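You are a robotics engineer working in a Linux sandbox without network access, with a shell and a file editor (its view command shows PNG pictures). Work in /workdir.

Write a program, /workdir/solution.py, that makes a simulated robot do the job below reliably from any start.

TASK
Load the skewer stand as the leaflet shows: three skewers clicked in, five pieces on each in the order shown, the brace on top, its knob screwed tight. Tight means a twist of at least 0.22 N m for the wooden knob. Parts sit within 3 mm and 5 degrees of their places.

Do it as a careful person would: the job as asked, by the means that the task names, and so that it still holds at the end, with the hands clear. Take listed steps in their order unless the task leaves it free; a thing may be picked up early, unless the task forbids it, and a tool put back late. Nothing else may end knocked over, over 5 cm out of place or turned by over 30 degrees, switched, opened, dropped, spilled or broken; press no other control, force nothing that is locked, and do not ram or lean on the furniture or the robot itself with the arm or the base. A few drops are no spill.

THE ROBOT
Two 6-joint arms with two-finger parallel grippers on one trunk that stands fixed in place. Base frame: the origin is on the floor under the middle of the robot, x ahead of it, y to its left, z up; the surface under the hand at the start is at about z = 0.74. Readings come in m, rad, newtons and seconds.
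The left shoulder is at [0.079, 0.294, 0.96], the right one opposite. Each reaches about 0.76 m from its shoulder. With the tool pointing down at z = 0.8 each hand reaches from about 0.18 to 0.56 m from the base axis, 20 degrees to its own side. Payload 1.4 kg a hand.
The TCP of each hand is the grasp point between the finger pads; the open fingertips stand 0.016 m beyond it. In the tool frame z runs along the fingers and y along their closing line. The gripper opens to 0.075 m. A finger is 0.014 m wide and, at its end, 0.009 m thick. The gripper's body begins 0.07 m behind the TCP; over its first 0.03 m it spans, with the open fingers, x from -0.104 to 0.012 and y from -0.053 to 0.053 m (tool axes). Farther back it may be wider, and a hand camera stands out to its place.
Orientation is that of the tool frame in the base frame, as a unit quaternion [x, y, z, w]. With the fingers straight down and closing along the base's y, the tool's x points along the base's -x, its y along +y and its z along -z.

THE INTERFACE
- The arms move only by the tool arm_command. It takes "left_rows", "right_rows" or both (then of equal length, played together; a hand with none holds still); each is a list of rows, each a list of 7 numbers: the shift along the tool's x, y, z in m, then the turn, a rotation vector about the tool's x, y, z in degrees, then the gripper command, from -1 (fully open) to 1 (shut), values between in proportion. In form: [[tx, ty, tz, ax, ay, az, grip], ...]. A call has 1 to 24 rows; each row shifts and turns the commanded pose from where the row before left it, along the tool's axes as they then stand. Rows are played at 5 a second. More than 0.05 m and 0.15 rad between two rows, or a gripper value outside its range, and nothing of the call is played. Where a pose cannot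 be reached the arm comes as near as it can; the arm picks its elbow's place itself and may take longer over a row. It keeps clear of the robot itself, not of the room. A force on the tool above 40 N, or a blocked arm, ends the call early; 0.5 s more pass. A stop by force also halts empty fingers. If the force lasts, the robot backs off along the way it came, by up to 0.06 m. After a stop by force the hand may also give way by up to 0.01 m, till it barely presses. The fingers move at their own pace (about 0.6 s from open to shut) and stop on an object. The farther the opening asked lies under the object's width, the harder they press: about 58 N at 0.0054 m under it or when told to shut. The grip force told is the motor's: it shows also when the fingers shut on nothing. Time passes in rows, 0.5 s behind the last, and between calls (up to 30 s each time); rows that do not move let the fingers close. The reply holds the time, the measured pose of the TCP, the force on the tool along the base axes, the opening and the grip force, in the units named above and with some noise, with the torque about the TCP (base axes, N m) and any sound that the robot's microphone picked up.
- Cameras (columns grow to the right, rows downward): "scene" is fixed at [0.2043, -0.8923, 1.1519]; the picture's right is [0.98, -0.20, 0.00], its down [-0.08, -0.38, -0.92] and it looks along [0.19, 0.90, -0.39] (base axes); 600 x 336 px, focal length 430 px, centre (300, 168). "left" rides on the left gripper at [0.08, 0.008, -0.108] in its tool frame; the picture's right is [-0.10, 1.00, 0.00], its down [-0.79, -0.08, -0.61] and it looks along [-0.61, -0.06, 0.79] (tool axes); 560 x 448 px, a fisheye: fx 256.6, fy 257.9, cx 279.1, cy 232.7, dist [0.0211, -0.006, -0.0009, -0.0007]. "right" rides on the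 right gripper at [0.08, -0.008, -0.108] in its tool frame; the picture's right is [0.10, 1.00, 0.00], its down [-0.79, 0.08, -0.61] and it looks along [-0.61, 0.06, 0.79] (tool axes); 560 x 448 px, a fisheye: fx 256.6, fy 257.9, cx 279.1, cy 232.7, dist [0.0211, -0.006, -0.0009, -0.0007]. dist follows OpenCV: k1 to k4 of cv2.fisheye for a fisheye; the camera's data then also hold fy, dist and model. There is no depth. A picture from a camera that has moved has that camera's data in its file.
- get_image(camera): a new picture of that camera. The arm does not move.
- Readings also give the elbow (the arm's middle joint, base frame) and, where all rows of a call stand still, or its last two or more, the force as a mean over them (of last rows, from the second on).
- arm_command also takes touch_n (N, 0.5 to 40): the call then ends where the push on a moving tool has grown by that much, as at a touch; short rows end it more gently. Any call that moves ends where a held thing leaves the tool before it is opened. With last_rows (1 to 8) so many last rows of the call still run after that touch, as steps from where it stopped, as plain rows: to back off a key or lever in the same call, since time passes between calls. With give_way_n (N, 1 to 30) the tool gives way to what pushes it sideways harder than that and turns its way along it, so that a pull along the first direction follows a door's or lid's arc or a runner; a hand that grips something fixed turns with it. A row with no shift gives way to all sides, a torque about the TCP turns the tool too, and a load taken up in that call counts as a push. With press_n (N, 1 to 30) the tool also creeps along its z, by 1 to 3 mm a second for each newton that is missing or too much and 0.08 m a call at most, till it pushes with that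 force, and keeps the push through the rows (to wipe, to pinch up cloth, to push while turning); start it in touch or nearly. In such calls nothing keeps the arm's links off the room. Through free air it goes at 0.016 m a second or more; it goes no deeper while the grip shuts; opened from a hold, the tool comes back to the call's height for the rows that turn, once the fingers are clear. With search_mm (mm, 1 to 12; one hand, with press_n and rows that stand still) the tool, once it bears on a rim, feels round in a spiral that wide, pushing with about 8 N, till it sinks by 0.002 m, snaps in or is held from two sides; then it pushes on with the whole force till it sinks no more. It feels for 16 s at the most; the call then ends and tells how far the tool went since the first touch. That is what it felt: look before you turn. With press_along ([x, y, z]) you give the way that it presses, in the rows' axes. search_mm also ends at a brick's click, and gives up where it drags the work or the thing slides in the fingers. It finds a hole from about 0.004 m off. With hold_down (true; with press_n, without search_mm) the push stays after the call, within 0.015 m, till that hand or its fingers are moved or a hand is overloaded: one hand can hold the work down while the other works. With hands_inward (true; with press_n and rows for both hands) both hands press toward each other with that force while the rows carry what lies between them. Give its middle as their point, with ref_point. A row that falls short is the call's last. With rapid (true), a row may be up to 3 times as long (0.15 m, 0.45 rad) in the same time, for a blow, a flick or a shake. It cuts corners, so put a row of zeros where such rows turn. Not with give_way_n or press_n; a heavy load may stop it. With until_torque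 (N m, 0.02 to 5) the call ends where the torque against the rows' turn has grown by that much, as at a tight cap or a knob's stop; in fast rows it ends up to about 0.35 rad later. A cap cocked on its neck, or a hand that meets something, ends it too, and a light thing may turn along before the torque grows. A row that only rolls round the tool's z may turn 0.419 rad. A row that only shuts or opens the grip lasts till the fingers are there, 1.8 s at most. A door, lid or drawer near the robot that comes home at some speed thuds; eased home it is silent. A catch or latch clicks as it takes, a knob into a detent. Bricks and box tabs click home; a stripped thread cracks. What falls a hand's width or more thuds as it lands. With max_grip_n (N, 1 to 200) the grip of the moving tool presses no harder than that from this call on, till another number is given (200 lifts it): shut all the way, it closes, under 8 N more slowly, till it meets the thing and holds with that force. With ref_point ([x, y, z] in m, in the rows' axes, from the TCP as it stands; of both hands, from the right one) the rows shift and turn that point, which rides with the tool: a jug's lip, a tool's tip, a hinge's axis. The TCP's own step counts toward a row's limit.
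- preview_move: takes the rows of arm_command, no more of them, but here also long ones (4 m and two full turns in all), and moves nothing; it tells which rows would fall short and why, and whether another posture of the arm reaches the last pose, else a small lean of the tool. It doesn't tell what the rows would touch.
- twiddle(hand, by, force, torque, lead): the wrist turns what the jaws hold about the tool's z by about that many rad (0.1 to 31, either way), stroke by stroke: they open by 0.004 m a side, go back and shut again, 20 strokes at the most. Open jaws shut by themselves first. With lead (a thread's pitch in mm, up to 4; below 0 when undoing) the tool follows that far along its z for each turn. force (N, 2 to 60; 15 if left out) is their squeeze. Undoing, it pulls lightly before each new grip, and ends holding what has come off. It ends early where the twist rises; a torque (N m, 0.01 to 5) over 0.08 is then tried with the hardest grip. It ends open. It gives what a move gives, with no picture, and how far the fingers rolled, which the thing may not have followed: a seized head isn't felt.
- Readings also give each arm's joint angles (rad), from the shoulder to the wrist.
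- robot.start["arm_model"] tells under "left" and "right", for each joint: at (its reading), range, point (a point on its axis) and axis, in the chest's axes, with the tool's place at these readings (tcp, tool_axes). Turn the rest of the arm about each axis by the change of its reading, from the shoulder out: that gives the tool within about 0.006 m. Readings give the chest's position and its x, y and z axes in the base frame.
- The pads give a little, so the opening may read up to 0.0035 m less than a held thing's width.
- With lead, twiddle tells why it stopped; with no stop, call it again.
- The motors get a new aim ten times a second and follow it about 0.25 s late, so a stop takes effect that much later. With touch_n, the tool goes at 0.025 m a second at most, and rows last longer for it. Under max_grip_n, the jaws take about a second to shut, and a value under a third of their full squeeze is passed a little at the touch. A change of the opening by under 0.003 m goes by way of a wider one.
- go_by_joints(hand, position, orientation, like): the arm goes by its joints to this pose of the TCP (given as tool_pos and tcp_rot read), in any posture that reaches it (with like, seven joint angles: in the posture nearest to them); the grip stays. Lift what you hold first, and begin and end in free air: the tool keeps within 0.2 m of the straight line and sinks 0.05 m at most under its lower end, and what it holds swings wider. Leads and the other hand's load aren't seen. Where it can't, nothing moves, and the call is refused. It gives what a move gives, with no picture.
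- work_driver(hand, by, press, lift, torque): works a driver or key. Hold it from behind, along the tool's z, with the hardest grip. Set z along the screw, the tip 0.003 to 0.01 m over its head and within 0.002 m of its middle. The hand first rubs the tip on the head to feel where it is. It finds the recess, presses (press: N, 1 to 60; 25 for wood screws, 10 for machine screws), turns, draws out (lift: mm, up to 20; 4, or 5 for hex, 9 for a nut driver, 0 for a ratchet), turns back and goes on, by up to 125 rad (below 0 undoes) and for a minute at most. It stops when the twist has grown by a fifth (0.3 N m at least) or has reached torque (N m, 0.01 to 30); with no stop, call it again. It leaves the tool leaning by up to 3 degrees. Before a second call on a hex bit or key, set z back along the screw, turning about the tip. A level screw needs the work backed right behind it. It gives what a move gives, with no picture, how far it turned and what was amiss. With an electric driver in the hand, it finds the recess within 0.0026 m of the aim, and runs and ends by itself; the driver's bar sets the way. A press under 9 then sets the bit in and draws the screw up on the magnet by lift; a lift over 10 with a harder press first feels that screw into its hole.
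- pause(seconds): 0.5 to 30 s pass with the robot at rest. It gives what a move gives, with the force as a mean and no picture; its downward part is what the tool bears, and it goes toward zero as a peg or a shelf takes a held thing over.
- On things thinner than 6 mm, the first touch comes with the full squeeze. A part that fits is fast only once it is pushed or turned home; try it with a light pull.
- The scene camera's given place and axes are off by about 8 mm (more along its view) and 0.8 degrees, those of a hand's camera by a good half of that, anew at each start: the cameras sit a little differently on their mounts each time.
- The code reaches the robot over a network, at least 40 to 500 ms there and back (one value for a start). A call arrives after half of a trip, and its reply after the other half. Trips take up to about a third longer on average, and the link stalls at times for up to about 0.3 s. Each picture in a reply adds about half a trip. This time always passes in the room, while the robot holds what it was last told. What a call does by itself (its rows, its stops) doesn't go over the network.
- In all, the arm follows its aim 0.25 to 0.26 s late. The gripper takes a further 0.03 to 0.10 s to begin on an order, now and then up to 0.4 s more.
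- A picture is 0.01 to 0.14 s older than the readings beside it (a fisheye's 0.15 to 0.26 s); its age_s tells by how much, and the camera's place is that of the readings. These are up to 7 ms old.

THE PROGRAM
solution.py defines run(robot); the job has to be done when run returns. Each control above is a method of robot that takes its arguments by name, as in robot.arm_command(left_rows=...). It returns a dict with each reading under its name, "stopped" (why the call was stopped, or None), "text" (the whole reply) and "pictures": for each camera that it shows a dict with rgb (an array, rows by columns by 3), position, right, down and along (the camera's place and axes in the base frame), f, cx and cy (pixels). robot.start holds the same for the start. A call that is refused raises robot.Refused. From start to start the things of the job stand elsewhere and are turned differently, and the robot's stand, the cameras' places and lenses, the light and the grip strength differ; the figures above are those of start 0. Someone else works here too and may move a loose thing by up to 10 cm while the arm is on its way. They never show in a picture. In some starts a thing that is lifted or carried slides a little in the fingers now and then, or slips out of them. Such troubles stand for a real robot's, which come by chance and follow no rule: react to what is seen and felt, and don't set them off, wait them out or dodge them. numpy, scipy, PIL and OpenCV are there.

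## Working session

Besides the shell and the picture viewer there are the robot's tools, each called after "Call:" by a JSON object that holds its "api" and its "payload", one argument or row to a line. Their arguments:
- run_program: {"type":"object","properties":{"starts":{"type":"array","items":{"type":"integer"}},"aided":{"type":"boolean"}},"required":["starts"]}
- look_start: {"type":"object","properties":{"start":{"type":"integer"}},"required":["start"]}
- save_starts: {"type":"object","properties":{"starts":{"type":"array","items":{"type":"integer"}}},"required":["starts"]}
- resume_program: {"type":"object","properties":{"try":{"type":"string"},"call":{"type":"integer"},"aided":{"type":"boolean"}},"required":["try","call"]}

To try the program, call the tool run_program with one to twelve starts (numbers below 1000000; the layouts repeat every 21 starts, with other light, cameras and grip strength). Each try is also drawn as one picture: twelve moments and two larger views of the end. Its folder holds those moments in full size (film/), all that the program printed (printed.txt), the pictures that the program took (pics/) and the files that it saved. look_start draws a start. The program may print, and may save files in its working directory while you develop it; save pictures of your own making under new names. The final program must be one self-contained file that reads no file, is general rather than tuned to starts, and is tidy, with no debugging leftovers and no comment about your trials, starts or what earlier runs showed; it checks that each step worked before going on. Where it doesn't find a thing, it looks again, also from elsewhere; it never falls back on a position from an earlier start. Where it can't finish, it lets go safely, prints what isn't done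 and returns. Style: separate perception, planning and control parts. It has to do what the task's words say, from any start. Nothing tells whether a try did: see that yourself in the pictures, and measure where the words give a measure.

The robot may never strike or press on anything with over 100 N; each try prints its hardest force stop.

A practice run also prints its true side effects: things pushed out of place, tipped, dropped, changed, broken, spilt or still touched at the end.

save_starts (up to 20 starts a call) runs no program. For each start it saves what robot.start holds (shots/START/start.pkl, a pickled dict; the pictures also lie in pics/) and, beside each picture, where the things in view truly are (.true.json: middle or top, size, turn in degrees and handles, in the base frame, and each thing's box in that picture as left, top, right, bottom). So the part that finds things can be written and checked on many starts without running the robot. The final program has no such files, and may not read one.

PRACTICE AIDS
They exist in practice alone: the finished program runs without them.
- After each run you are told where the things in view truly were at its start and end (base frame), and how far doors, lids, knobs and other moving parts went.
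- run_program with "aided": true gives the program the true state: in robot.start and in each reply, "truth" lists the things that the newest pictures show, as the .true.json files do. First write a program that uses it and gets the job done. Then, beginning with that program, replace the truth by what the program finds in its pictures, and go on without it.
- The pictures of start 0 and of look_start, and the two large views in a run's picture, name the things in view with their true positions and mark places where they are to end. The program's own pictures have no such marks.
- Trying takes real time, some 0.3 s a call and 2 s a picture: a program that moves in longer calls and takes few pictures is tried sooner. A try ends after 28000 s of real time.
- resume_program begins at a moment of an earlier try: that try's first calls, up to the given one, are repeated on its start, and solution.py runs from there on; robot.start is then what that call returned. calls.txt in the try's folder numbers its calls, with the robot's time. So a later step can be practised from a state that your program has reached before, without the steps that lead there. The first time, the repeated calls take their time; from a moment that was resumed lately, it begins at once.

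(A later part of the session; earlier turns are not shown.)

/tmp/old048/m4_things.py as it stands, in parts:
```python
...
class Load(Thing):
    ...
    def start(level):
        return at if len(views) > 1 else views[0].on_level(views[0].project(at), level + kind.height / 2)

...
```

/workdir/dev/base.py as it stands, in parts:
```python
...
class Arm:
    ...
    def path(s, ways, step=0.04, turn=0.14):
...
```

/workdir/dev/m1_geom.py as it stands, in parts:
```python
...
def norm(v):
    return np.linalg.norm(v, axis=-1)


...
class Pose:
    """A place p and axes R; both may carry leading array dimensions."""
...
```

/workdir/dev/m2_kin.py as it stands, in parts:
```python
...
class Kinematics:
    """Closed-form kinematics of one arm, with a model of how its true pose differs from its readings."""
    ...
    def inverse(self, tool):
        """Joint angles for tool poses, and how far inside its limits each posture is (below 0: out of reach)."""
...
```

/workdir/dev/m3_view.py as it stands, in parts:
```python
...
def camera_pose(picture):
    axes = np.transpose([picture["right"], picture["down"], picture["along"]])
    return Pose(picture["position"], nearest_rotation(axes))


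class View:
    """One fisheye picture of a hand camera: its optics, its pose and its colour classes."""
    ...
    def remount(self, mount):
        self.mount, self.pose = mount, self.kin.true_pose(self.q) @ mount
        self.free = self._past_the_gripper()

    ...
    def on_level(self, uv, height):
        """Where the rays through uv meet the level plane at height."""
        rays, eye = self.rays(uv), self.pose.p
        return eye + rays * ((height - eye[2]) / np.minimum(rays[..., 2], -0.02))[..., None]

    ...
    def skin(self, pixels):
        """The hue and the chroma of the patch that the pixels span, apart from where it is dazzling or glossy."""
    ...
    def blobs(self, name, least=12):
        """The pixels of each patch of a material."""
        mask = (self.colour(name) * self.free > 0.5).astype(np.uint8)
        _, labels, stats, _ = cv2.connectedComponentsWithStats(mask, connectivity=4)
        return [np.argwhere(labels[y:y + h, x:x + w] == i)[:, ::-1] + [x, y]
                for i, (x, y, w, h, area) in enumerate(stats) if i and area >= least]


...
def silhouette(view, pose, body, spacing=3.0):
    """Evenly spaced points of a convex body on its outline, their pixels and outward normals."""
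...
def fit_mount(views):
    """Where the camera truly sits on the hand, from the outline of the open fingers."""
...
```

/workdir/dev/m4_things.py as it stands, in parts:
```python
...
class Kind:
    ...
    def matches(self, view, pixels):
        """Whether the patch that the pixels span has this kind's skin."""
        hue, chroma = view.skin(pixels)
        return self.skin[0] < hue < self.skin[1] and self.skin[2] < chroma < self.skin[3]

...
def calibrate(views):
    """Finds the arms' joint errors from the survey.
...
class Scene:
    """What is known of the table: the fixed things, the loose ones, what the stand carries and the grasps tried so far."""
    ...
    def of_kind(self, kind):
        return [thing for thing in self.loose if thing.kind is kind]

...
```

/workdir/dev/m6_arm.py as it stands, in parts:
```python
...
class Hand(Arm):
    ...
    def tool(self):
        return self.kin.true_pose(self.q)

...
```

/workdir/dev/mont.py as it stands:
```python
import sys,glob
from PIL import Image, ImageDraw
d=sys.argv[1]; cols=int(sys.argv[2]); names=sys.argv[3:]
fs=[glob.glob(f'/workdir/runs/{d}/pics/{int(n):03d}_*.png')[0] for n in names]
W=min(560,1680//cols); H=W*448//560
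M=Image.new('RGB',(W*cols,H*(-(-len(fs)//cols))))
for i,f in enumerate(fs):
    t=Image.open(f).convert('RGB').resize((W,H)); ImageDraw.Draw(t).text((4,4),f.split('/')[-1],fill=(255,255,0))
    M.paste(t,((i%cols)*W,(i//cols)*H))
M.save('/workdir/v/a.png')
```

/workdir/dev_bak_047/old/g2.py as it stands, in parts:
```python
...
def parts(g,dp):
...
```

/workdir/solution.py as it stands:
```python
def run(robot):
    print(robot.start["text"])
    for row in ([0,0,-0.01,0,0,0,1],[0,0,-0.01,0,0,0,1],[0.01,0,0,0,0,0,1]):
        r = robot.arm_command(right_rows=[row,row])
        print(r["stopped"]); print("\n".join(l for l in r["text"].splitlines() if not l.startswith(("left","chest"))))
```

```bash
cd /workdir; cp final_050.py solution.py; grep -h -i "reach" runs/0[234]*/printed.txt | sed 's/[0-9.]\+/N/g' | sort | uniq -c | sort -rn | head -20; grep -l "out of reach" runs/0[34]*/printed.txt | tr '\n' ' '; cat runs/051_start1017/pics/370_right.json; grep -n "out of reach" -B6 -A8 runs/049*/printed.txt | cut -c1-190 | head -80
```

```text
     42     > N left hand out of reach, approached as far as the arm can: row N (row N: the arm would meet the robot's body; s
     16 Setback with the pickle: out of reach
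      8     > N right hand out of reach, approached as far as the arm can: row N (row N: the arm would meet the robot's body; 
      6 Setback with the onion: out of reach
      4 Setback with the skewer: out of reach
      3 Setback with the pineapple: out of reach
      3     > N right hand out of reach, approached as far as the arm can: row N (row N: the arm can't take that pose from thi
      2 Setback with the sausage: out of reach
      1 [N N N N N N] every row is in reach
      1 [N N  N N N N] left hand would fall short: row N (row N: the arm would meet the other arm; short by N m and N rad; no clear posture reaches the last pose from here; it does with the tool turned by [-N, -N, N] rad about the base axes)
      1 [-N -N  N   N  N  N] left hand would fall short: row N (row N: the arm would meet the robot's body; short by N m and N rad; no clear posture reaches the last pose from here)
      1 [-N  N  N   -N  N  -N] left hand would fall short: row N (row N: the arm would meet the robot's body; short by N m and N rad; no clear posture reaches the last pose from here; it does with the tool turned by [-N, -N, -N] rad about the base axes)
      1 [ N  N  N -N  N -N] every row is in reach
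      1 [ N  N  N  N  N  -N] left hand would fall short: row N (row N: the arm would meet the robot's body; short by N m and N rad; no clear posture reaches the last pose from here; it does with the tool turned by [N, N, -N] rad about the base axes)
      1 [ N   N  N -N  N  N] every row is in reach
      1     > N right hand out of reach, approached as far as the arm can: row N (row N: joint N, N at its end (N is at the sh
      1     > N right hand out of reach, approached as far as the arm can: row N (row N: joint N at its end (N is at the shoul
      1     > N left hand out of reach, approached as far as the arm can: row N (row N: the arm is stretched; short by N m
runs/031_start57/printed.txt runs/031_start62/printed.txt runs/037_start222/printed.txt runs/037_start223/printed.txt runs/041_start422/printed.txt runs/041_start438/printed.txt runs/041_start440/printed.txt runs/045_start11/printed.txt runs/046_start3/printed.txt runs/047_start503/printed.txt runs/047_start504/printed.txt runs/047_start506/printed.txt runs/048_start517/printed.txt runs/048_start521/printed.txt runs/049_start526/printed.txt {"position": [0.2554, 0.1519, 0.8316], "right": [-0.8677, 0.0994, -0.4871], "down": [-0.4017, 0.4373, 0.8046], "along": [0.293, 0.8939, -0.3395], "f": 256.6, "cx": 279.1, "cy": 232.7, "fy": 257.9, "dist": [0.0211, -0.006, -0.0009, -0.0007], "model": "fisheye", "age_s": 0.222}runs/049_start526/printed.txt-268-    new pineapple [427.3  259.03 753.92] tilt 19 score 0.97 1
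runs/049_start526/printed.txt-269-    ways ['0: 0.04', '0: 0.04', '0: 0.06', '25: 0.08', '87: 0.10']
runs/049_start526/printed.txt-270-    examine [-2.6  -3.51  6.37] tilt 25 agree 0.08
runs/049_start526/printed.txt-271-    looks [] (np.float32(43.885868), np.float32(0.26365665))
runs/049_start526/printed.txt-272-Setback with the onion: it isn't where it was
runs/049_start526/printed.txt-273-[289 575s] onion left [235.33 258.83 756.6 ] to [274.02  84.02 767.35] cost 4.86 tilt 1 hold 90
runs/049_start526/printed.txt:274:    > 291 left hand out of reach, approached as far as the arm can: row 2 (row 2: the arm would meet the robot's body; s
runs/049_start526/printed.txt:275:Setback with the onion: out of reach
runs/049_start526/printed.txt-276-[291 588s] onion left [235.33 258.83 756.6 ] to [274.02  84.02 767.35] cost 4.86 tilt 1 hold 90
runs/049_start526/printed.txt:277:    > 292 left hand out of reach, approached as far as the arm can: row 1 (row 1: the arm would meet the robot's body; s
runs/049_start526/printed.txt:278:Setback with the onion: out of reach
runs/049_start526/printed.txt-279-[292 596s] onion left [235.33 258.83 756.6 ] to [274.02 154.02 767.35] cost 5.32 tilt 12 hold -77
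runs/049_start526/printed.txt-280-    ways ['101: 0.30', '94: 0.67', '3: 0.73', '177: 0.72', '94: 0.70']
runs/049_start526/printed.txt-281-    examine [-18.05  12.95  -7.6 ] tilt 3 agree 0.73
runs/049_start526/printed.txt-282-Setback with the onion: it lies otherwise than it seemed
runs/049_start526/printed.txt-283-[294 607s] onion left [217.28 271.78 749.  ] to [274.02  84.02 759.  ] cost 1.67 tilt 10 hold -10
runs/049_start526/printed.txt-284-    ways ['3: 0.63', '3: 0.64', '4: 0.63', '4: 0.61', '84: 0.48']
runs/049_start526/printed.txt-285-    examine [ 1.59 -1.05 -0.  ] tilt 3 agree 0.64
runs/049_start526/printed.txt-286-    at [ 3.6  2.2 -0.9] [-0.29  1.44  0.05] agree 0.54
--
runs/049_start526/printed.txt-639-    new pickle [293.1  301.28 749.47] tilt 0 score 1.02 1
runs/049_start526/printed.txt-640-    new pickle [273.36 410.9  749.19] tilt 0 score 0.97 1
runs/049_start526/printed.txt-641-    new knob [ 547.35 -425.47  766.55] tilt 0 score 1.00 4
runs/049_start526/printed.txt-642-search 833 12 {'skewer': 0, 'onion': 0, 'pork': 0, 'pickle': 4, 'sausage': 3, 'pineapple': 3, 'brace': 1, 'knob': 1}
runs/049_start526/printed.txt-643-[833 1631s] pickle left [321.03 303.57 748.1 ] to [ 267.38 -165.06  840.04] cost 1.48 tilt 25 hold 25
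runs/049_start526/printed.txt-644-    gone pickle [273.36 410.9  749.19]
runs/049_start526/printed.txt:645:    > 836 left hand out of reach, approached as far as the arm can: row 2 (row 2: the arm would meet the robot's body; s
runs/049_start526/printed.txt:646:Setback with the pickle: out of reach
runs/049_start526/printed.txt-647-[836 1647s] pickle left [301.39 413.89 749.14] to [ 365.11 -112.75  840.04] cost 0.82 tilt 25 hold 25
runs/049_start526/printed.txt-648-    ways ['1: 0.78', '1: 0.76', '1: 0.78', '1: 0.77', '93: 0.73']
runs/049_start526/printed.txt-649-    examine [-12.11  -5.27   0.36] tilt 1 agree 0.78
runs/049_start526/printed.txt-650-    at [-0.38 -1.53 -2.31] [ 1.38 -0.94  0.31] agree 0.82
runs/049_start526/printed.txt-651-    short [ 3.19 -1.01  0.7 ] [-1.7 -0.8  0.6]
runs/049_start526/printed.txt-652-    gap 28.3 held [ 0.29 -0.89  1.41]
runs/049_start526/printed.txt-653-    in hand [-0.32 -0.28  0.27] [  0.56 -13.02  -1.51] agree 0.87
runs/049_start526/printed.txt-654-    stand [8.01 5.34 6.29] [ 0.48 -1.16  0.34] agree 0.21
--
runs/049_start526/printed.txt-697-    lowered 84.4 of 87.0 off [-0.33  1.82] F [-0.6  0.4  0. ] gap 28.2
runs/049_start526/printed.txt-698-    stand [1.32 2.25 1.61] [ 0.45 -0.04 -0.04] agree 0.78
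runs/049_start526/printed.txt-699-    shows 0.99081475
runs/049_start526/printed.txt-700-[920 1824s] pickle left [320.72 302.16 748.54] to [ 268.48 -165.15  840.04] cost 1.62 tilt 25 hold 25
runs/049_start526/printed.txt-701-    ways ['2: 0.79', '2: 0.79', '2: 0.77', '1: 0.77', '89: 0.78']
runs/049_start526/printed.txt-702-    examine [-2.67 -7.48  0.96] tilt 2 agree 0.79
runs/049_start526/printed.txt:703:    > 924 left hand out of reach, approached as far as the arm can: row 3 (row 3: the arm would meet the robot's body; s
runs/049_start526/printed.txt:704:Setback with the pickle: out of reach
runs/049_start526/printed.txt-705-[924 1836s] pickle left [318.06 294.68 749.5 ] to [ 268.48 -165.15  840.04] cost 2.37 tilt 25 hold 25
runs/049_start526/printed.txt-706-    ways ['2: 0.82', '2: 0.82', '2: 0.80', '1: 0.84', '91: 0.79']
runs/049_start526/printed.txt-707-    examine [-0.19  0.87  0.  ] tilt 2 agree 0.82
runs/049_start526/printed.txt-708-    at [ 0.54 -0.13 -1.99] [-0.73 -1.23 -0.35] agree 0.75
runs/049_start526/printed.txt-709-    short [ 2.31 -0.39  1.25] [-1.1  0.   0.6]
runs/049_start526/printed.txt-710-    gap 28.3 held [ 2.1  -0.38  1.39]
runs/049_start526/printed.txt-711-    > 933 heard: thud
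runs/049_start526/printed.txt-712-    > 933 stopped in row 7 (left hand): the held thing left the tool; the commanded pose is now the measured one
```

```bash
cd /workdir; sed -n 1,141p dev/m1_geom.py | grep -n "^def \|^class \|    def " ; cat > solution.py <<'E'
import numpy as np
from scipy.spatial.transform import Rotation as Ro
def cam(p):
    M=np.eye(4); M[:3,:3]=np.array([p["right"],p["down"],p["along"]],float).T; M[:3,3]=p["position"]
    u,s,v=np.linalg.svd(M[:3,:3]); M[:3,:3]=u@v; return M
def run(robot):
    s=robot.start
    T=np.eye(4); T[:3,:3]=Ro.from_quat(s["right_tcp_rot"]).as_matrix(); T[:3,3]=s["right_tool_pos"]
    mount=np.linalg.inv(T)@cam(robot.get_image(camera="right")["pictures"]["right"])
    G=cam({"position": [0.2554, 0.1519, 0.8316], "right": [-0.8677, 0.0994, -0.4871], "down": [-0.4017, 0.4373, 0.8046], "along": [0.293, 0.8939, -0.3395]})@np.linalg.inv(mount)
    print(np.round(G,3))
    def row(A,B):
        D=np.linalg.inv(A)@B
        return [*map(float,D[:3,3]),*map(float,np.degrees(Ro.from_matrix(D[:3,:3]).as_rotvec())),1]
    def sh(A,d):
        B=A.copy(); B[:3,3]+=d; return B
    for d in ([0,0,0],[0,0,.01],[0,0,.02],[0,0,.03],[0,0,.05],[0,0,.08],[0,0,.12],[0,-.03,.03],[.03,0,.03],[-.02,0,.03],[0,.02,.03]):
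        H=sh(G,d)
        r=robot.preview_move(right_rows=[row(T,sh(G,[0.02,0,0])),row(sh(G,[0.02,0,0]),H)])
        print(d, r["text"][:330])
E
```

```text
26:def norm(v):
30:def unit(v):
34:def ramp(x, lo, hi):
39:def wrap(angle, period=2 * np.pi):
43:def heading(angle):
47:def bearing(v):
51:def angle_between(a, b):
55:def turn(vector):
61:def turn_vector(R):
65:def turn_onto(a, b):
70:def about(axis, angle):
81:def apply(R, v):
85:def nearest_rotation(M):
90:def leaning(azimuth, tilt):
95:class Pose:
98:    def __init__(self, p, R=None):
104:    def __matmul__(self, other):
107:    def __getitem__(self, index):
111:    def inverse(self):
115:    def points(self, local):
118:    def point(self, local):
121:    def shifted(self, shift):
124:    def nudged(self, x):
128:    def toward(self, other, fractions):
134:    def axis(self):
138:def stack(poses):
```

Call:
{"api": "resume_program", "payload": {
  "try": "051_start1017",
  "call": 333
}}

```text
start 1017: the program ran to its end; ended at 534 s after 12 calls; force stops 0; side effects: none; picture: runs/053_start1017/film.png
truly, at the start (base frame, m): skewer stand middle [0.465, -0.07, 0.831], turned -90.0 degrees; three-armed brace middle [0.419, -0.378, 0.773], turned -80.0 degrees; red onion piece middle [0.47, 0.363, 0.749], turned -130.0 degrees; red onion piece middle [0.632, 0.327, 0.749], turned 4.0 degrees; red onion piece middle [0.354, 0.199, 0.759], turned -78.0 degrees; pork cube middle [0.512, 0.27, 0.763], turned 69.0 degrees; pork cube middle [0.679, 0.258, 0.753], turned 150.0 degrees; pork cube middle [0.625, -0.014, 0.753], turned -56.0 degrees; pickle chunk middle [0.387, 0.336, 0.749], turned -121.0 degrees; pickle chunk middle [0.567, 0.255, 0.759], turned 26.0 degrees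; pickle chunk middle [0.311, 0.282, 0.756], turned -12.0 degrees; smoked sausage chunk middle [0.487, 0.195, 0.761], turned -140.0 degrees; smoked sausage chunk middle [0.417, 0.264, 0.761], turned -82.0 degrees; smoked sausage chunk middle [0.32, 0.351, 0.751], turned 57.0 degrees; pineapple chunk middle [0.548, 0.334, 0.75], turned 108.0 degrees; pineapple chunk middle [0.609, 0.136, 0.76], turned 106.0 degrees
truly, at the end (base frame, m): skewer stand middle [0.465, -0.07, 0.831], turned -90.0 degrees; three-armed brace middle [0.419, -0.378, 0.773], turned -80.0 degrees; pickle chunk middle [0.5, -0.022, 0.821], turned 20.0 degrees; pickle chunk middle [0.312, 0.289, 0.755], turned 80.0 degrees; smoked sausage chunk middle [0.489, 0.195, 0.761], turned -140.0 degrees; smoked sausage chunk middle [0.419, 0.264, 0.761], turned -82.0 degrees; smoked sausage chunk middle [0.32, 0.351, 0.751], turned 57.0 degrees; pineapple chunk middle [0.548, 0.334, 0.75], turned 108.0 degrees; pineapple chunk middle [0.61, 0.135, 0.76], turned 106.0 degrees; pineapple chunk middle [0.516, 0.077, 0.755], turned 99.0 degrees; steel skewer middle [0.56, 0.057, 0.758], turned -44.0 degrees; pale chopping board middle [0.482, 0.2, 0.745], turned -90.0 degrees
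[[ 0.053 -0.877  0.478  0.296]
 [-0.879  0.187  0.44   0.27 ]
 [-0.475 -0.443 -0.761  0.783]
 [ 0.     0.     0.     1.   ]]
[0, 0, 0] right hand would fall short: row 1 (row 1: the arm would meet the other arm; short by 0.072 m and 0.035 rad; another posture of the arm reaches the last pose)
[0, 0, 0.01] right hand would fall short: row 1 (row 1: the arm would meet the other arm; short by 0.072 m and 0.035 rad; another posture of the arm reaches the last pose)
[0, 0, 0.02] right hand would fall short: row 1 (row 1: the arm would meet the other arm; short by 0.072 m and 0.035 rad; another posture of the arm reaches the last pose)
[0, 0, 0.03] right hand would fall short: row 1 (row 1: the arm would meet the other arm; short by 0.072 m and 0.035 rad; another posture of the arm reaches the last pose)
[0, 0, 0.05] right hand would fall short: row 1, 2 (row 1: the arm would meet the other arm; short by 0.072 m and 0.035 rad; another posture of the arm reaches the last pose)
[0, 0, 0.08] right hand would fall short: row 1, 2 (row 1: the arm would meet the other arm; short by 0.072 m and 0.035 rad; another posture of the arm reaches the last pose)
[0, 0, 0.12] right hand would fall short: row 1, 2 (row 1: the arm would meet the other arm; short by 0.072 m and 0.035 rad; another posture of the arm reaches the last pose)
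[0, -0.03, 0.03] right hand would fall short: row 1 (row 1: the arm would meet the other arm; short by 0.072 m and 0.035 rad; another posture of the arm reaches the last pose)
[0.03, 0, 0.03] right hand would fall short: row 1, 2 (row 1: the arm would meet the other arm; short by 0.072 m and 0.035 rad; no clear posture reaches the last pose from here; it does with the tool turned by [0.157, 0.122, 0.175] rad about the base axes)
[-0.02, 0, 0.03] right hand would fall short: row 1 (row 1: the arm would meet the other arm; short by 0.072 m and 0.035 rad; another posture of the arm reaches the last pose)
[0, 0.02, 0.03] right hand would fall short: row 1, 2 (row 1: the arm would meet the other arm; short by 0.072 m and 0.035 rad; no clear posture reaches the last pose from here; it does with the tool turned by [0.227, -0.052, 0.122] rad about the base axes)
```

```bash
cd /workdir; cp final_050.py solution.py; python3 dev/mont.py 051_start1022 4 556 562 564 568 573 582 584 586 588 590 592 594; sed -n 1,200p dev/m3_view.py
```

```text
# ======================================================================================
# Perception: pictures, outlines and model fitting
# ======================================================================================

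IMAGE_RADIUS = 270
ANCHOR = np.array([-1.5, 0, 10]) * MM
FINGER_OUTLINE = np.array([[-31.1, 0.7, -13.4], [-17.9, -0.3, 1.0], [-5.7, -0.7, 12.3], [-4.1, -0.7, 14.0],
                           [4.8, -0.5, 14.0], [6.3, 1.5, 15.6], [5.3, 5.4, -1.3], [5.7, 7.0, -11.6],
                           [5.2, 16.6, -33.7]]) * MM
FINGER_ROOT = np.array([[-75, 0, -52], [5, 0, -45], [5, 28, -55]]) * MM


def sample(image, uv):
    flat = np.asarray(uv, np.float32).reshape(-1, 2)
    pad = -len(flat) % 256
    grid = np.pad(flat, ((0, pad), (0, 0))).reshape(-1, 256, 2)
    values = cv2.remap(image, grid, None, cv2.INTER_LINEAR).reshape((-1,) + image.shape[2:])
    return values[:len(flat)].reshape(np.shape(uv)[:-1] + image.shape[2:])


def blank(mask, rim):
    rim = rim.round().astype(np.int32)
    cv2.fillPoly(mask, [rim], 0)
    cv2.polylines(mask, [rim], True, 0, 3)


def camera_pose(picture):
    axes = np.transpose([picture["right"], picture["down"], picture["along"]])
    return Pose(picture["position"], nearest_rotation(axes))


class View:
    """One fisheye picture of a hand camera: its optics, its pose and its colour classes."""

    def __init__(self, picture, kin, q, mount, gap):
        self.image = np.asarray(picture["rgb"], np.float32)
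        self.focal = np.array([picture["f"], picture["fy"]])
        self.centre = np.array([picture["cx"], picture["cy"]])
        self.bend = np.r_[picture["dist"][::-1], 1.0]
        self.kin, self.q, self.gap = kin, q, gap
        grey = self.image[385:445, 230:330].mean((0, 1))
        level = np.log(cv2.GaussianBlur(self.image, (0, 0), 0.7) + 3) - np.log(grey + 3)
        red, yellow = level[..., 0] - level[..., 1], level[..., 1] - level[..., 2] - 0.02
        self.hue, self.chroma, self.light = np.arctan2(yellow, red) / DEG, np.hypot(red, yellow), level.mean(2)
        self.classes = {}
        self.remount(mount)

    def remount(self, mount):
        self.mount, self.pose = mount, self.kin.true_pose(self.q) @ mount
        self.free = self._past_the_gripper()

    def _past_the_gripper(self):
        free = np.zeros(self.light.shape, np.uint8)
        cv2.circle(free, tuple(int(c) for c in self.centre), IMAGE_RADIUS, 1, -1)
        free[:3], free[338:] = 0, 0
        for side in (-1, 1):
            finger = (np.vstack([FINGER_OUTLINE, FINGER_ROOT]) + [0, self.gap / 2, 0]) * [1, side, 1]
            blank(free, cv2.convexHull(self.pixels(self.mount.inverse().points(finger)).astype(np.float32)))
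        return free.astype(np.float32)

    def without(self, bodies):
        """This view, with whatever the convex bodies cover left out."""
        view = copy.copy(self)
        view.free = self.free.copy()
        for body in bodies:
            rim = silhouette(self, Pose(np.zeros(3)), body)[1]
            if norm(rim - self.centre).min() < IMAGE_RADIUS:
                blank(view.free, rim)
        return view

    @property
    def tool(self):
        return self.pose @ self.mount.inverse()

    def pixels(self, local):
        off_axis = norm(local[..., :2]) + 1e-12
        angle = np.arctan2(off_axis, local[..., 2])
        radius = angle * np.polyval(self.bend, np.minimum(angle, 1.3) ** 2)
        return local[..., :2] * (radius / off_axis)[..., None] * self.focal + self.centre

    def project(self, points):
        return self.pixels((np.asarray(points) - self.pose.p) @ self.pose.R)

    def rays(self, uv):
        flat = (np.asarray(uv, float) - self.centre) / self.focal
        angle = radius = norm(flat) + 1e-12
        for _ in range(5):
            angle = radius / np.polyval(self.bend, angle ** 2)
        local = np.concatenate([flat * (np.sin(angle) / radius)[..., None], np.cos(angle)[..., None]], -1)
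        return local @ self.pose.R.T

    def on_level(self, uv, height):
        """Where the rays through uv meet the level plane at height."""
        rays, eye = self.rays(uv), self.pose.p
        return eye + rays * ((height - eye[2]) / np.minimum(rays[..., 2], -0.02))[..., None]

    def sees(self, points):
        return sample(self.free, self.project(points)) > 0.99

    def at(self, name, points):
        return sample(self.colour(name), self.project(points))

    def colour(self, name):
        """How much each pixel looks like the named material, from 0 to 1."""
        if name not in self.classes:
            self.classes[name] = MATERIALS[name](self).astype(np.float32)
        return self.classes[name]

    def tinted(self, hues, chromas):
        return ramp(self.hue, *hues[:2]) * ramp(self.hue, *hues[:1:-1]) * ramp(self.chroma, *chromas)

    def skin(self, pixels):
        """The hue and the chroma of the patch that the pixels span, apart from where it is dazzling or glossy."""
        hull = cv2.fillConvexPoly(np.zeros_like(self.free), cv2.convexHull(pixels.astype(np.int32)), 1)
        inside = hull * self.free > 0
        if not inside.any():
            return np.nan, np.nan
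        peak = self.image[inside].max(1)
        return np.median(self.hue[inside][peak <= max(250, np.percentile(peak, 15))]), np.percentile(self.chroma[inside], 80)

    def blobs(self, name, least=12):
        """The pixels of each patch of a material."""
        mask = (self.colour(name) * self.free > 0.5).astype(np.uint8)
        _, labels, stats, _ = cv2.connectedComponentsWithStats(mask, connectivity=4)
        return [np.argwhere(labels[y:y + h, x:x + w] == i)[:, ::-1] + [x, y]
                for i, (x, y, w, h, area) in enumerate(stats) if i and area >= least]


def light_wood(view):
    """The wooden board has the table's hue, but is more golden than the table, even in a glare."""
    wooden = view.tinted((38, 45, 64, 72), (0.1, 0.14))
    golden = np.log(np.maximum(view.chroma * np.sin(view.hue * DEG), 0.01)) + 0.5 * view.light
    return wooden * ramp(golden - np.median(np.r_[golden[wooden * view.free > 0.5], 0]), 0.14, 0.32)


def streak(view):
    """Thin, bright and colourless, as a skewer is unless it stands upright."""
    shine = (view.light - 1.5 * view.chroma).astype(np.float32)
    ridge = cv2.morphologyEx(shine, cv2.MORPH_TOPHAT, cv2.getStructuringElement(cv2.MORPH_ELLIPSE, (15, 15)))
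    return ramp(ridge, 0.15, 0.4) * ramp(view.chroma, 0.25, 0.13)


MATERIALS = {
    "streak": streak,
    "onion": lambda v: v.tinted((-80, -60, -8, 4), (0.10, 0.2)),
    "pork": lambda v: v.tinted((-5, 5, 28, 38), (0.12, 0.22)) * ramp(v.chroma, 0.56, 0.44),
    "sausage": lambda v: v.tinted((-5, 5, 30, 40), (0.28, 0.42)),
    "meat": lambda v: v.tinted((-5, 5, 30, 40), (0.06, 0.14)),
    "pickle": lambda v: v.tinted((78, 86, 115, 130), (0.22, 0.42)),
    "pineapple": lambda v: v.tinted((60, 68, 84, 90), (0.3, 0.55)),
    "brass": lambda v: v.tinted((50, 62, 86, 95), (0.3, 0.7)),
    "dark": lambda v: ramp(v.chroma, 0.24, 0.12) * ramp(v.light, 0.55, 0.3),
    "grey": lambda v: ramp(v.chroma, 0.3, 0.16),
    "steel": lambda v: ramp(v.chroma, 0.25, 0.13) * ramp(v.light, -0.1, 0.2),
    "white": lambda v: ramp(v.chroma, 0.24, 0.16) * ramp(v.light, 0.6, 0.9),
    "wood": light_wood,
    "table": lambda v: v.tinted((32, 40, 62, 70), (0.14, 0.23)),
    "knob": lambda v: v.tinted((22, 28, 42, 47), (0.3, 0.4)),
    "shade": lambda v: -v.light,
}


def lathe(*profile, corners=36):
    """Points on a body of revolution given as (radius, height) pairs in mm."""
    circle = heading(np.arange(corners) * 2 * np.pi / corners)
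    return np.vstack([radius * circle + height * UP for radius, height in profile]) * MM


def slab(length, width, corner, *profile):
    """Points on a box with rounded corners; profile gives (inset, height) pairs, all in mm."""
    angles = (np.arange(4)[:, None] + np.linspace(0, 1, 7)).ravel() * np.pi / 2
    centres = np.repeat([[1, 1, 0], [-1, 1, 0], [-1, -1, 0], [1, -1, 0]], 7, 0) * [length / 2 - corner,
                                                                                width / 2 - corner, 0]
    return np.vstack([centres + (corner - inset) * heading(angles) + height * UP for inset, height in profile]) * MM


# A convex part of a thing. Only its outline above floor counts; with no material, any edge will do.
Part = collections.namedtuple("Part", "material body floor", defaults=[-1.0])


def silhouette(view, pose, body, spacing=3.0):
    """Evenly spaced points of a convex body on its outline, their pixels and outward normals."""
    eye = pose.inverse() @ view.pose
    sight = body - eye.p
    along = unit(sight.mean(0))
    across = unit(np.cross(along, eye.R[:, 1]))
    flat = sight @ np.stack([across, np.cross(along, across)], 1) / np.maximum(sight @ along, 1e-3)[:, None]
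    first = body[cv2.convexHull((flat * 1000).astype(np.float32), returnPoints=False)[:, 0]]
    loop = np.vstack([first, first[:1]])
    into_camera = eye.inverse()
    run = np.r_[0, np.cumsum(norm(np.diff(view.pixels(into_camera.points(loop)), axis=0)) + 1e-9)]
    at = np.linspace(0, run[-1], int(np.clip(run[-1] / spacing, 16, 140)), endpoint=False) + 1e-3
    points, ahead = (np.stack([np.interp(s, run, c) for c in loop.T], 1) for s in (at, at + 0.01))
    uv = view.pixels(into_camera.points(points))
    normal = unit((view.pixels(into_camera.points(ahead)) - uv)[:, ::-1] * [1, -1])
    return points, uv, normal * np.sign(np.sum(normal * (uv - uv.mean(0))))


def find_edges(view, material, uv, normal, reach):
    """Where the material ends along each normal, to a fraction of a pixel, and whether it does."""
```

View /workdir/v/a.png

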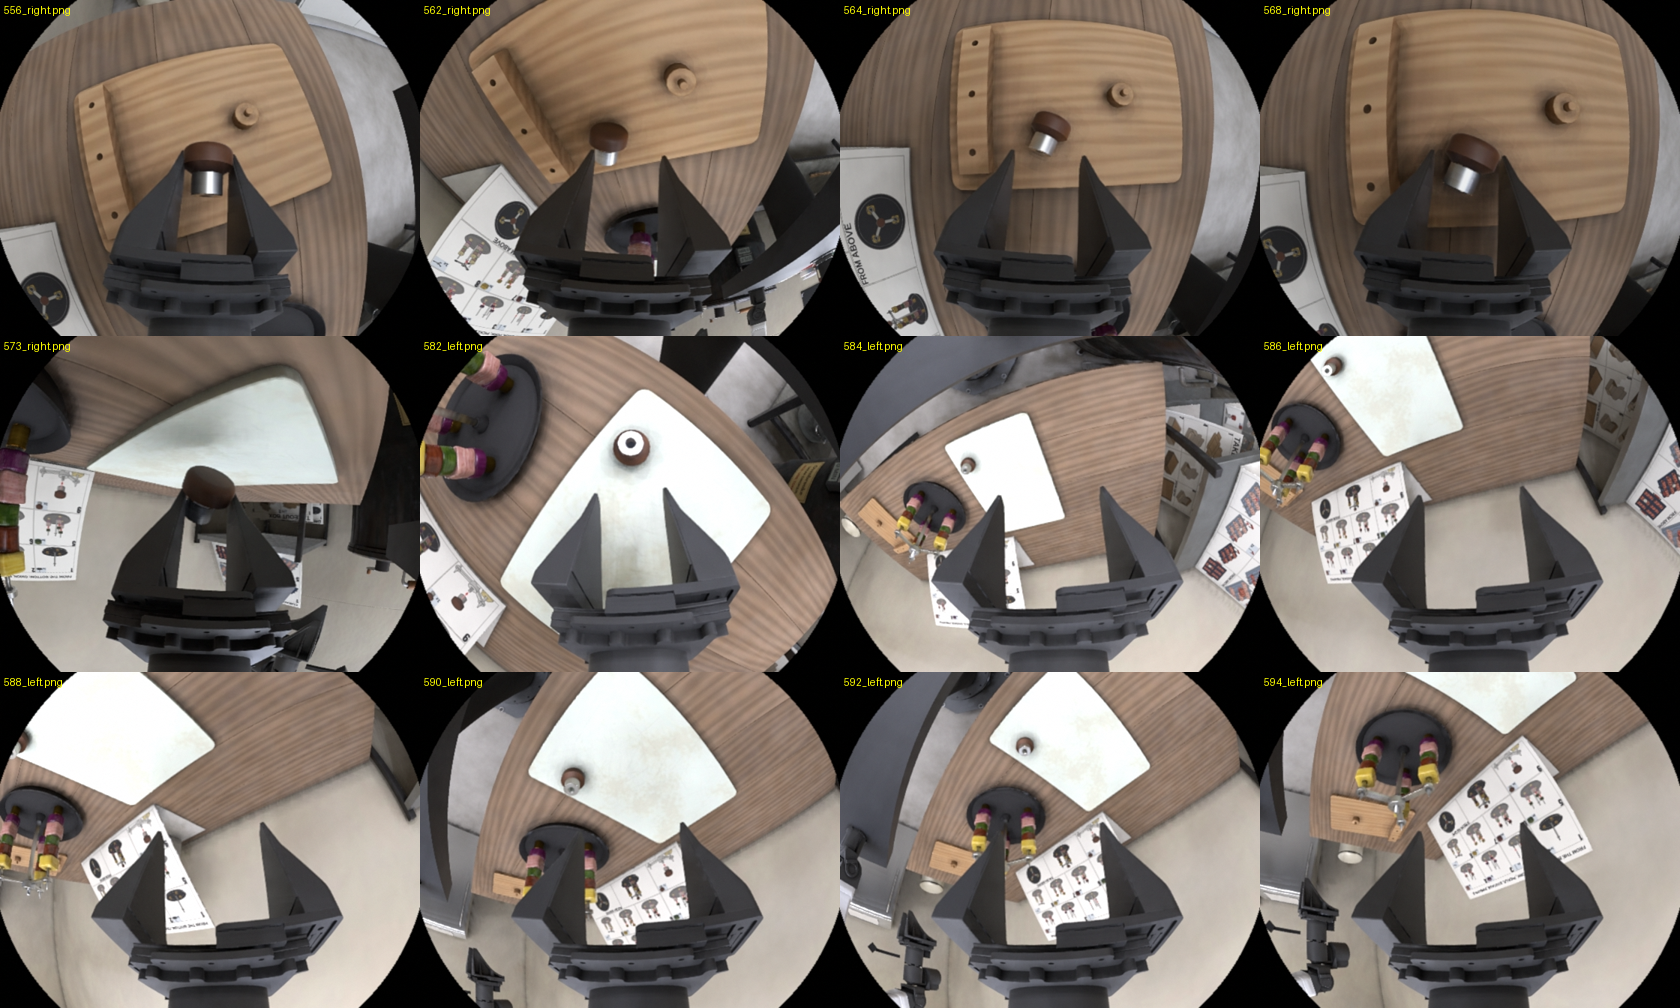

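Call:
{"api": "save_starts", "payload": {
  "starts": [1022,1017]
}}

```text
shots/1022: start.pkl, pics/000_scene.true.json, pics/000_right.true.json, pics/000_left.true.json
shots/1017: start.pkl, pics/000_scene.true.json, pics/000_right.true.json, pics/000_left.true.json
```

```bash
cd /workdir; sed -n 200,332p dev/m3_view.py; cat dev/lib.py | head -40; cat dev/ed.py
```

```text
    """Where the material ends along each normal, to a fraction of a pixel, and whether it does."""
    steps = np.arange(-reach - 3, reach + 3.01, 0.5)
    line = uv[:, None] + normal[:, None] * steps[:, None]
    k = np.arange(6, len(steps) - 6)
    if material:
        total = np.cumsum(np.pad(sample(view.colour(material), line), ((0, 0), (1, 0))), 1)
        drop = (total[:, k] - total[:, k - 6] - total[:, k + 7] + total[:, k + 1]) / 6
    else:
        level = np.log(sample(view.image, line) + 20)
        drop = np.tanh(2.5 * norm(level[:, k - 2] - level[:, k + 2]))
    best = np.argmax(drop - 0.25 * (steps[k] / reach) ** 2, 1)
    found, offset = drop[np.arange(len(uv)), best] > 0.3, steps[k][best]
    for _ in range(2):
        across = offset[:, None] + np.arange(-3, 3.01, 0.5)
        rgb = sample(view.image, uv[:, None] + normal[:, None] * across[..., None])
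        inner, outer = rgb[:, :3].mean(1), rgb[:, -3:].mean(1)
        contrast = np.sum((inner - outer) ** 2, 1) + 1e-6
        share = np.einsum("nsc,nc->ns", rgb[:, 2:-2] - outer[:, None], inner - outer) / contrast[:, None]
        offset = offset + np.clip(np.clip(share, 0, 1).sum(1) * 0.5 - 2.25, -1, 1) * (contrast > 100)
    return uv + normal * offset[:, None], found


def trace(view, pose, parts, reach):
    """Matches a thing's outline to the picture: its points, their edges, normals and which were found."""
    outlines = [silhouette(view, pose, part.body) for part in parts]
    heights = [part.body.mean(0) @ pose.R[2] for part in parts]
    matches = []
    for part, height, (points, uv, normal) in zip(parts, heights, outlines):
        shown = (sample(view.free, uv + 1.5 * normal) > 0.99) & (points[:, 2] > part.floor)
        for other, above, (_, rim, _) in zip(parts, heights, outlines):
            if other is not part and (above > height or other.material and other.material == part.material):
                rim = rim.astype(np.float32)
                shown &= [cv2.pointPolygonTest(rim, tuple(map(float, p)), False) < 0 for p in uv + 2 * normal]
        edge, found = find_edges(view, part.material, uv, normal, reach)
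        matches.append((points[shown], edge[shown], normal[shown], found[shown]))
    return [np.concatenate(column) for column in zip(*matches)]


def agreement(view, pose, part):
    """The share of a part's outline that lies on edges."""
    points, edge, normal, found = trace(view, pose, [part], 2)
    misses = np.sum((view.project(pose.points(points)) - edge) * normal, 1)[found]
    return np.sum(np.exp(-(misses / 1.2) ** 2)) / max(len(found), 12)


def descend(misses, x, reach, edges):
    """Robust Gauss-Newton steps on x, whose prior is the unit normal; the first misses are in pixels."""
    for softness in (reach, reach / 2, reach / 4):
        miss = misses(x)
        slope = np.stack([misses(x + step) - miss for step in np.eye(len(x)) * 1e-4], 1) * 1e4
        weight = np.ones(len(miss))
        weight[:edges] = 1 / (1 + (miss[:edges] / softness) ** 2) / max(0.6, reach / 3) ** 2
        information = slope.T @ (slope * weight[:, None]) + np.eye(len(x))
        x = x - np.linalg.solve(information, slope.T @ (weight * miss) + x)
    return x, information


class Fit:
    """The parameters x of place(x) that lay a thing's outline on its edges in the views.

    spread is how far x is expected to lie from zero. support counts the outline points that lie on
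    edges, agreement is their share of those in sight, and doubt the standard deviation of x.
    """

    def __init__(self, views, parts, place, spread, reaches=(5, 3, 2), start=0.0):
        spread = np.asarray(spread, float)
        scaled = start / spread
        for reach in reaches:
            matches = [trace(view, place(scaled * spread), parts, reach) for view in views]
            found = np.concatenate([match[3] for match in matches])

            def misses(y):
                pose = place(y * spread)
                return np.concatenate([np.sum((view.project(pose.points(points)) - edge) * normal, 1)
                                       for view, (points, edge, normal, _) in zip(views, matches)])[found]

            scaled, information = descend(misses, scaled, reach, found.sum())
        self.x, self.pose = scaled * spread, place(scaled * spread)
        self.support = float(np.sum(np.exp(-(misses(scaled) / 1.2) ** 2)))
        self.agreement = self.support / max(len(found), 12)
        self.doubt = np.sqrt(np.diag(np.linalg.inv(information))) * spread


def fit_pose(views, parts, pose, spread, reaches=(5, 3, 2)):
    """Fits a thing near pose; spread is (level shift, height, tilt, turn about the vertical)."""
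    return Fit(views, parts, pose.nudged, np.array(spread)[[0, 0, 1, 2, 2, 3]], reaches)


def track(view, parts, pose, frame, spread, glossy, roughly):
    """Refits a thing close to the camera; spread is how far it may have shifted and turned in frame.

    Its colour tells roughly where it is across the line of sight. Gloss breaks up colours, so its size, which
    tells the distance, is taken from plain edges, and so is the tilt of a glossy thing. The fit's merit
    also counts how much of the outline lies where the colour ends.
    """
    def place(x):
        return frame @ Pose(x[:3], turn(x[3:])) @ frame.inverse() @ pose

    coloured, start = parts[:1] + [part for part in parts[1:] if part.material], 0.0
    if roughly:
        sight = np.r_[unit(pose.p - view.pose.p) @ frame.R, 0, 0, 0]
        across = np.eye(6) - np.outer(sight, sight)
        start = across @ Fit([view], coloured, lambda x: place(across @ x),
                             np.r_[[5 * MM] * 3, [0.1 * DEG] * 2 if glossy else spread[3:5], spread[5]], (10, 4)).x
    fit = Fit([view], [part._replace(material=None) for part in parts], place, spread, (4, 3, 2, 2)[roughly:], start)
    found = trace(view, fit.pose, coloured, 2)[3]
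    bordered = found.sum() / max(len(found), 12)
    fit.agreement, fit.merit = min(fit.agreement, 2 * bordered), fit.agreement + 0.3 * bordered
    return fit


def fit_mount(views):
    """Where the camera truly sits on the hand, from the outline of the open fingers."""
    counts = [5, 6, 4, 1, 1, 5, 4, 7]
    rim = np.array([(a + (b - a) * (i + 0.5) / n, b - a)
                    for a, b, n in zip(FINGER_OUTLINE, FINGER_OUTLINE[1:], counts) for i in range(n)])
    view, mirror = views[0], np.array([1, -1, 1])
    points = rim[:, 0] + [0, view.gap / 2, 0]
    points = view.mount.inverse().points(np.vstack([points, points * mirror]))
    ahead = points + 0.01 * np.vstack([rim[:, 1], -rim[:, 1] * mirror]) @ view.mount.R
    normal = unit((view.pixels(ahead) - view.pixels(points))[:, ::-1] * [1, -1])
    shifts = np.mgrid[-12:13, -12:13, -21:22:3].reshape(3, -1).T * MM
    uv = view.pixels(points - shifts[:, None])
    score = sum(np.clip(sample(v.light, uv + 1.5 * normal) - sample(v.light, uv - 1.5 * normal), -0.1, 0.3).mean(1)
                for v in views)
    shift = shifts[score.argmax()]
    for reach in (3, 2):
        edges = [find_edges(v, "shade", view.pixels(points - shift), normal, reach) for v in views]
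        shift = least_squares(lambda s: np.concatenate([np.sum((view.pixels(points - s) - edge) * normal, 1)[found]
                                                        for edge, found in edges]),
                              shift, loss="cauchy", f_scale=0.5, x_scale=MM).x
    return Pose(view.mount.point(shift), view.mount.R)

import glob as _g
for _f in sorted(_g.glob('/workdir/dev/m[0-9]*.py')): exec(compile(open(_f).read(),_f,'exec'))
from u import *
import time
np.set_printoptions(suppress=True,precision=3,linewidth=200)
def setup(log):
    st=log[0][2];K={s:Kinematics(st['arm_model'][s],np.array(st['chest position'])) for s in ('left','right')};M={}
    for s in K:
        M[s]=Pose(st[s+'_tool_pos'],Rotation.from_quat(st[s+'_tcp_rot']).as_matrix()).inverse()@camera_pose(st['pictures'][s])
    return K,M
def mkview(p,K,M):
    s=p['side'];q=np.array(p['state'][s+'_joint angles'])[K[s].joints]
    v=View(p,K[s],q,M[s],p['state'][s+'_finger_gap']);v.side=s;v.tag=p.get('tag');v.truth=p.get('truth');return v
def draw(view, items, crop=None, k=2):
    im = cv2.resize(view.image.astype(np.uint8), None, fx=k, fy=k, interpolation=cv2.INTER_CUBIC)
    for uv, col in items:
        for u in np.atleast_2d(uv):
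            if np.all(np.abs(u)<5000): cv2.circle(im, (int((u[0] + .5) * k), int((u[1] + .5) * k)), 1 if k>1 else 0, col, -1)
    if crop is not None:
        x, y, r = [int(c * k) for c in crop]; im = cv2.getRectSubPix(im, (2 * r, 2 * r), (x, y))
    else: im=im[:350*k]
    return im
def overlay(v,pose,parts,reach=2):
    P,e,n,ok=trace(v,pose,parts,reach)
    return [(v.project(pose.points(P)),(0,255,255)),(e[ok],(255,0,0))]
def calibrated(log,n=99):
    K,M=setup(log);P=pics(log)
    for sd in K:
        V=[mkview(p,K,M) for p in P[:n] if p['side']==sd and p['state'][sd+'_finger_gap']>0.07]
        if V: M[sd]=fit_mount(V[:6])
    V=[mkview(p,K,M) for p in P[:n]]
    res=calibrate(V)
    return K,M,res,V+[mkview(p,K,M) for p in P[n:]]
def sub(f,a,b,n=1):
    s=open(f).read(); assert s.count(a)==n,(f,a,s.count(a)); open(f,'w').write(s.replace(a,b))
def between(f,a,b,new):
    s=open(f).read(); assert s.count(a)==1,(f,a,s.count(a)); i=s.index(a); j=s.index(b,i+1); open(f,'w').write(s[:i]+new+s[j:])
```

```bash
cd /workdir/dev; cat > frompics.py <<'E'
from lib import *
import json,pickle,glob,os
from PIL import Image
def load(run,start):
    st=pickle.load(open(f'/workdir/shots/{start}/start.pkl','rb'))
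    K={s:Kinematics(st['arm_model'][s],np.array(st['chest position'])) for s in ('left','right')};M={}
    for s in K: M[s]=Pose(st[s+'_tool_pos'],Rotation.from_quat(st[s+'_tcp_rot']).as_matrix()).inverse()@camera_pose(st['pictures'][s])
    M0=dict(M)
    fs={int(os.path.basename(f)[:3]):f for f in sorted(glob.glob(f'/workdir/runs/{run}/pics/*_[lr]*.png'))}
    def view(n,gap=0.075):
        f=fs[n]; s='left' if 'left' in f else 'right'; p=json.load(open(f[:-4]+'.json')); p['rgb']=np.array(Image.open(f).convert('RGB'))
        q=K[s].inverse(camera_pose(p)@M0[s].inverse())[0]
        v=View(p,K[s],q,M[s],gap); v.side=s; v.n=n; return v
    ns=[n for n in sorted(fs) if n>0]
    V=[view(n) for n in ns[:12]]
    for s in K:
        own=[v for v in V if v.side==s]; M[s]=fit_mount(own)
        for v in own: v.remount(M[s])
    stand,boards,steady=calibrate(V)
    return K,view,Scene(V,stand,boards),ns
E
cat > _a.py <<'E'
from frompics import *
K,view,sc,ns=load('051_start1022',1022)
print(sc.stand.p,[ (t.pose.p,t.pose.axis) for t in sc.of_kind(KNOB)])
for n,gap in [(562,.049),(564,.049),(568,.049),(573,.035),(582,.049)]:
    v=view(n,gap); print(n,v.side,'tool',v.tool.p,'axis',v.tool.axis,'x',v.tool.R[:,0])
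for n in [n for n in ns if n>=582]:
    v=view(n,0.049 if n==582 else 0.075)
    at0=np.array([0.33,0.085,0.762])
    for blob in v.blobs('knob',15):
        at=v.on_level(blob.mean(0),TABLE+0.022)
        if norm(at-at0)<0.06:
            rim=silhouette(v,Pose(at),KNOB.parts[0].body)[1]
            print(n,v.side,at,len(blob),'size %.2f'%(len(blob)/cv2.contourArea(rim.astype(np.float32))),'skin %.1f %.2f'%v.skin(blob),'blob hue %.1f chroma %.2f'%(np.median(v.hue[blob[:,1],blob[:,0]]),np.percentile(v.chroma[blob[:,1],blob[:,0]],80)),KNOB.matches(v,blob))
E
python3 _a.py | grep -v "    new"
```

```text
    steady True
[ 0.432 -0.112  0.74 ] [(array([ 0.65 , -0.381,  0.747]), array([ 0.,  0., -1.]))]
562 right tool [ 0.446 -0.384  0.824] axis [ 0.025  0.159 -0.987] x [-0.26  -0.952 -0.16 ]
564 right tool [ 0.469 -0.339  0.818] axis [ 0.003 -0.5   -0.866] x [ 0.002 -0.866  0.5  ]
568 right tool [ 0.47  -0.364  0.771] axis [ 0.008 -0.496 -0.868] x [-0.004 -0.868  0.496]
573 right tool [0.345 0.085 0.807] axis [ 0.542  0.546 -0.639] x [-0.446 -0.458 -0.769]
582 left tool [0.379 0.116 0.82 ] axis [-0.351 -0.355 -0.866] x [-0.614 -0.611  0.5  ]
582 left [0.351 0.087 0.762] 225 size 0.12 skin 32.6 0.39 blob hue 34.3 chroma 0.40 False
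586 left [0.349 0.094 0.762] 35 size 0.07 skin 37.2 0.40 blob hue 37.2 chroma 0.41 True
590 left [0.346 0.093 0.762] 80 size 0.10 skin 39.8 0.44 blob hue 39.7 chroma 0.45 True
592 left [0.343 0.095 0.762] 24 size 0.05 skin 36.1 0.38 blob hue 36.0 chroma 0.38 False
611 left [0.351 0.089 0.762] 64 size 0.09 skin 39.5 0.42 blob hue 39.0 chroma 0.43 True
613 left [0.35  0.084 0.762] 120 size 0.10 skin 37.9 0.44 blob hue 36.3 chroma 0.46 True
615 left [0.325 0.091 0.762] 18 size 0.02 skin 37.4 0.37 blob hue 37.7 chroma 0.37 False
615 left [0.345 0.092 0.762] 127 size 0.12 skin 40.2 0.47 blob hue 39.2 chroma 0.48 True
615 left [0.331 0.07  0.762] 30 size 0.03 skin 34.3 0.41 blob hue 34.2 chroma 0.41 True
617 left [0.343 0.094 0.762] 53 size 0.09 skin 39.1 0.44 blob hue 38.6 chroma 0.44 True
626 right [0.351 0.084 0.762] 20 size 0.05 skin 36.3 0.39 blob hue 36.2 chroma 0.39 False
628 right [0.346 0.075 0.762] 25 size 0.07 skin 38.2 0.42 blob hue 38.2 chroma 0.42 True
634 left [0.345 0.096 0.762] 23 size 0.05 skin 36.1 0.41 blob hue 36.0 chroma 0.41 True
640 left [0.343 0.095 0.762] 127 size 0.09 skin 39.5 0.46 blob hue 39.5 chroma 0.46 True
640 left [0.332 0.07  0.762] 59 size 0.04 skin 34.5 0.43 blob hue 34.3 chroma 0.44 True
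643 left [0.338 0.096 0.762] 52 size 0.07 skin 37.8 0.42 blob hue 37.5 chroma 0.42 True
643 left [0.337 0.07  0.762] 19 size 0.03 skin 36.0 0.40 blob hue 36.0 chroma 0.40 False
652 right [0.353 0.086 0.762] 27 size 0.05 skin 36.4 0.41 blob hue 34.5 chroma 0.41 True
654 right [0.348 0.077 0.762] 22 size 0.05 skin 35.5 0.39 blob hue 35.2 chroma 0.39 False
661 left [0.343 0.097 0.762] 18 size 0.06 skin 39.5 0.41 blob hue 39.3 chroma 0.41 True
663 left [0.35  0.092 0.762] 28 size 0.06 skin 41.4 0.41 blob hue 41.2 chroma 0.42 True
667 left [0.346 0.094 0.762] 82 size 0.10 skin 39.7 0.44 blob hue 39.1 chroma 0.44 True
667 left [0.327 0.078 0.762] 27 size 0.03 skin 33.6 0.38 blob hue 33.6 chroma 0.38 False
669 left [0.344 0.095 0.762] 30 size 0.06 skin 39.3 0.40 blob hue 38.3 chroma 0.40 True
```

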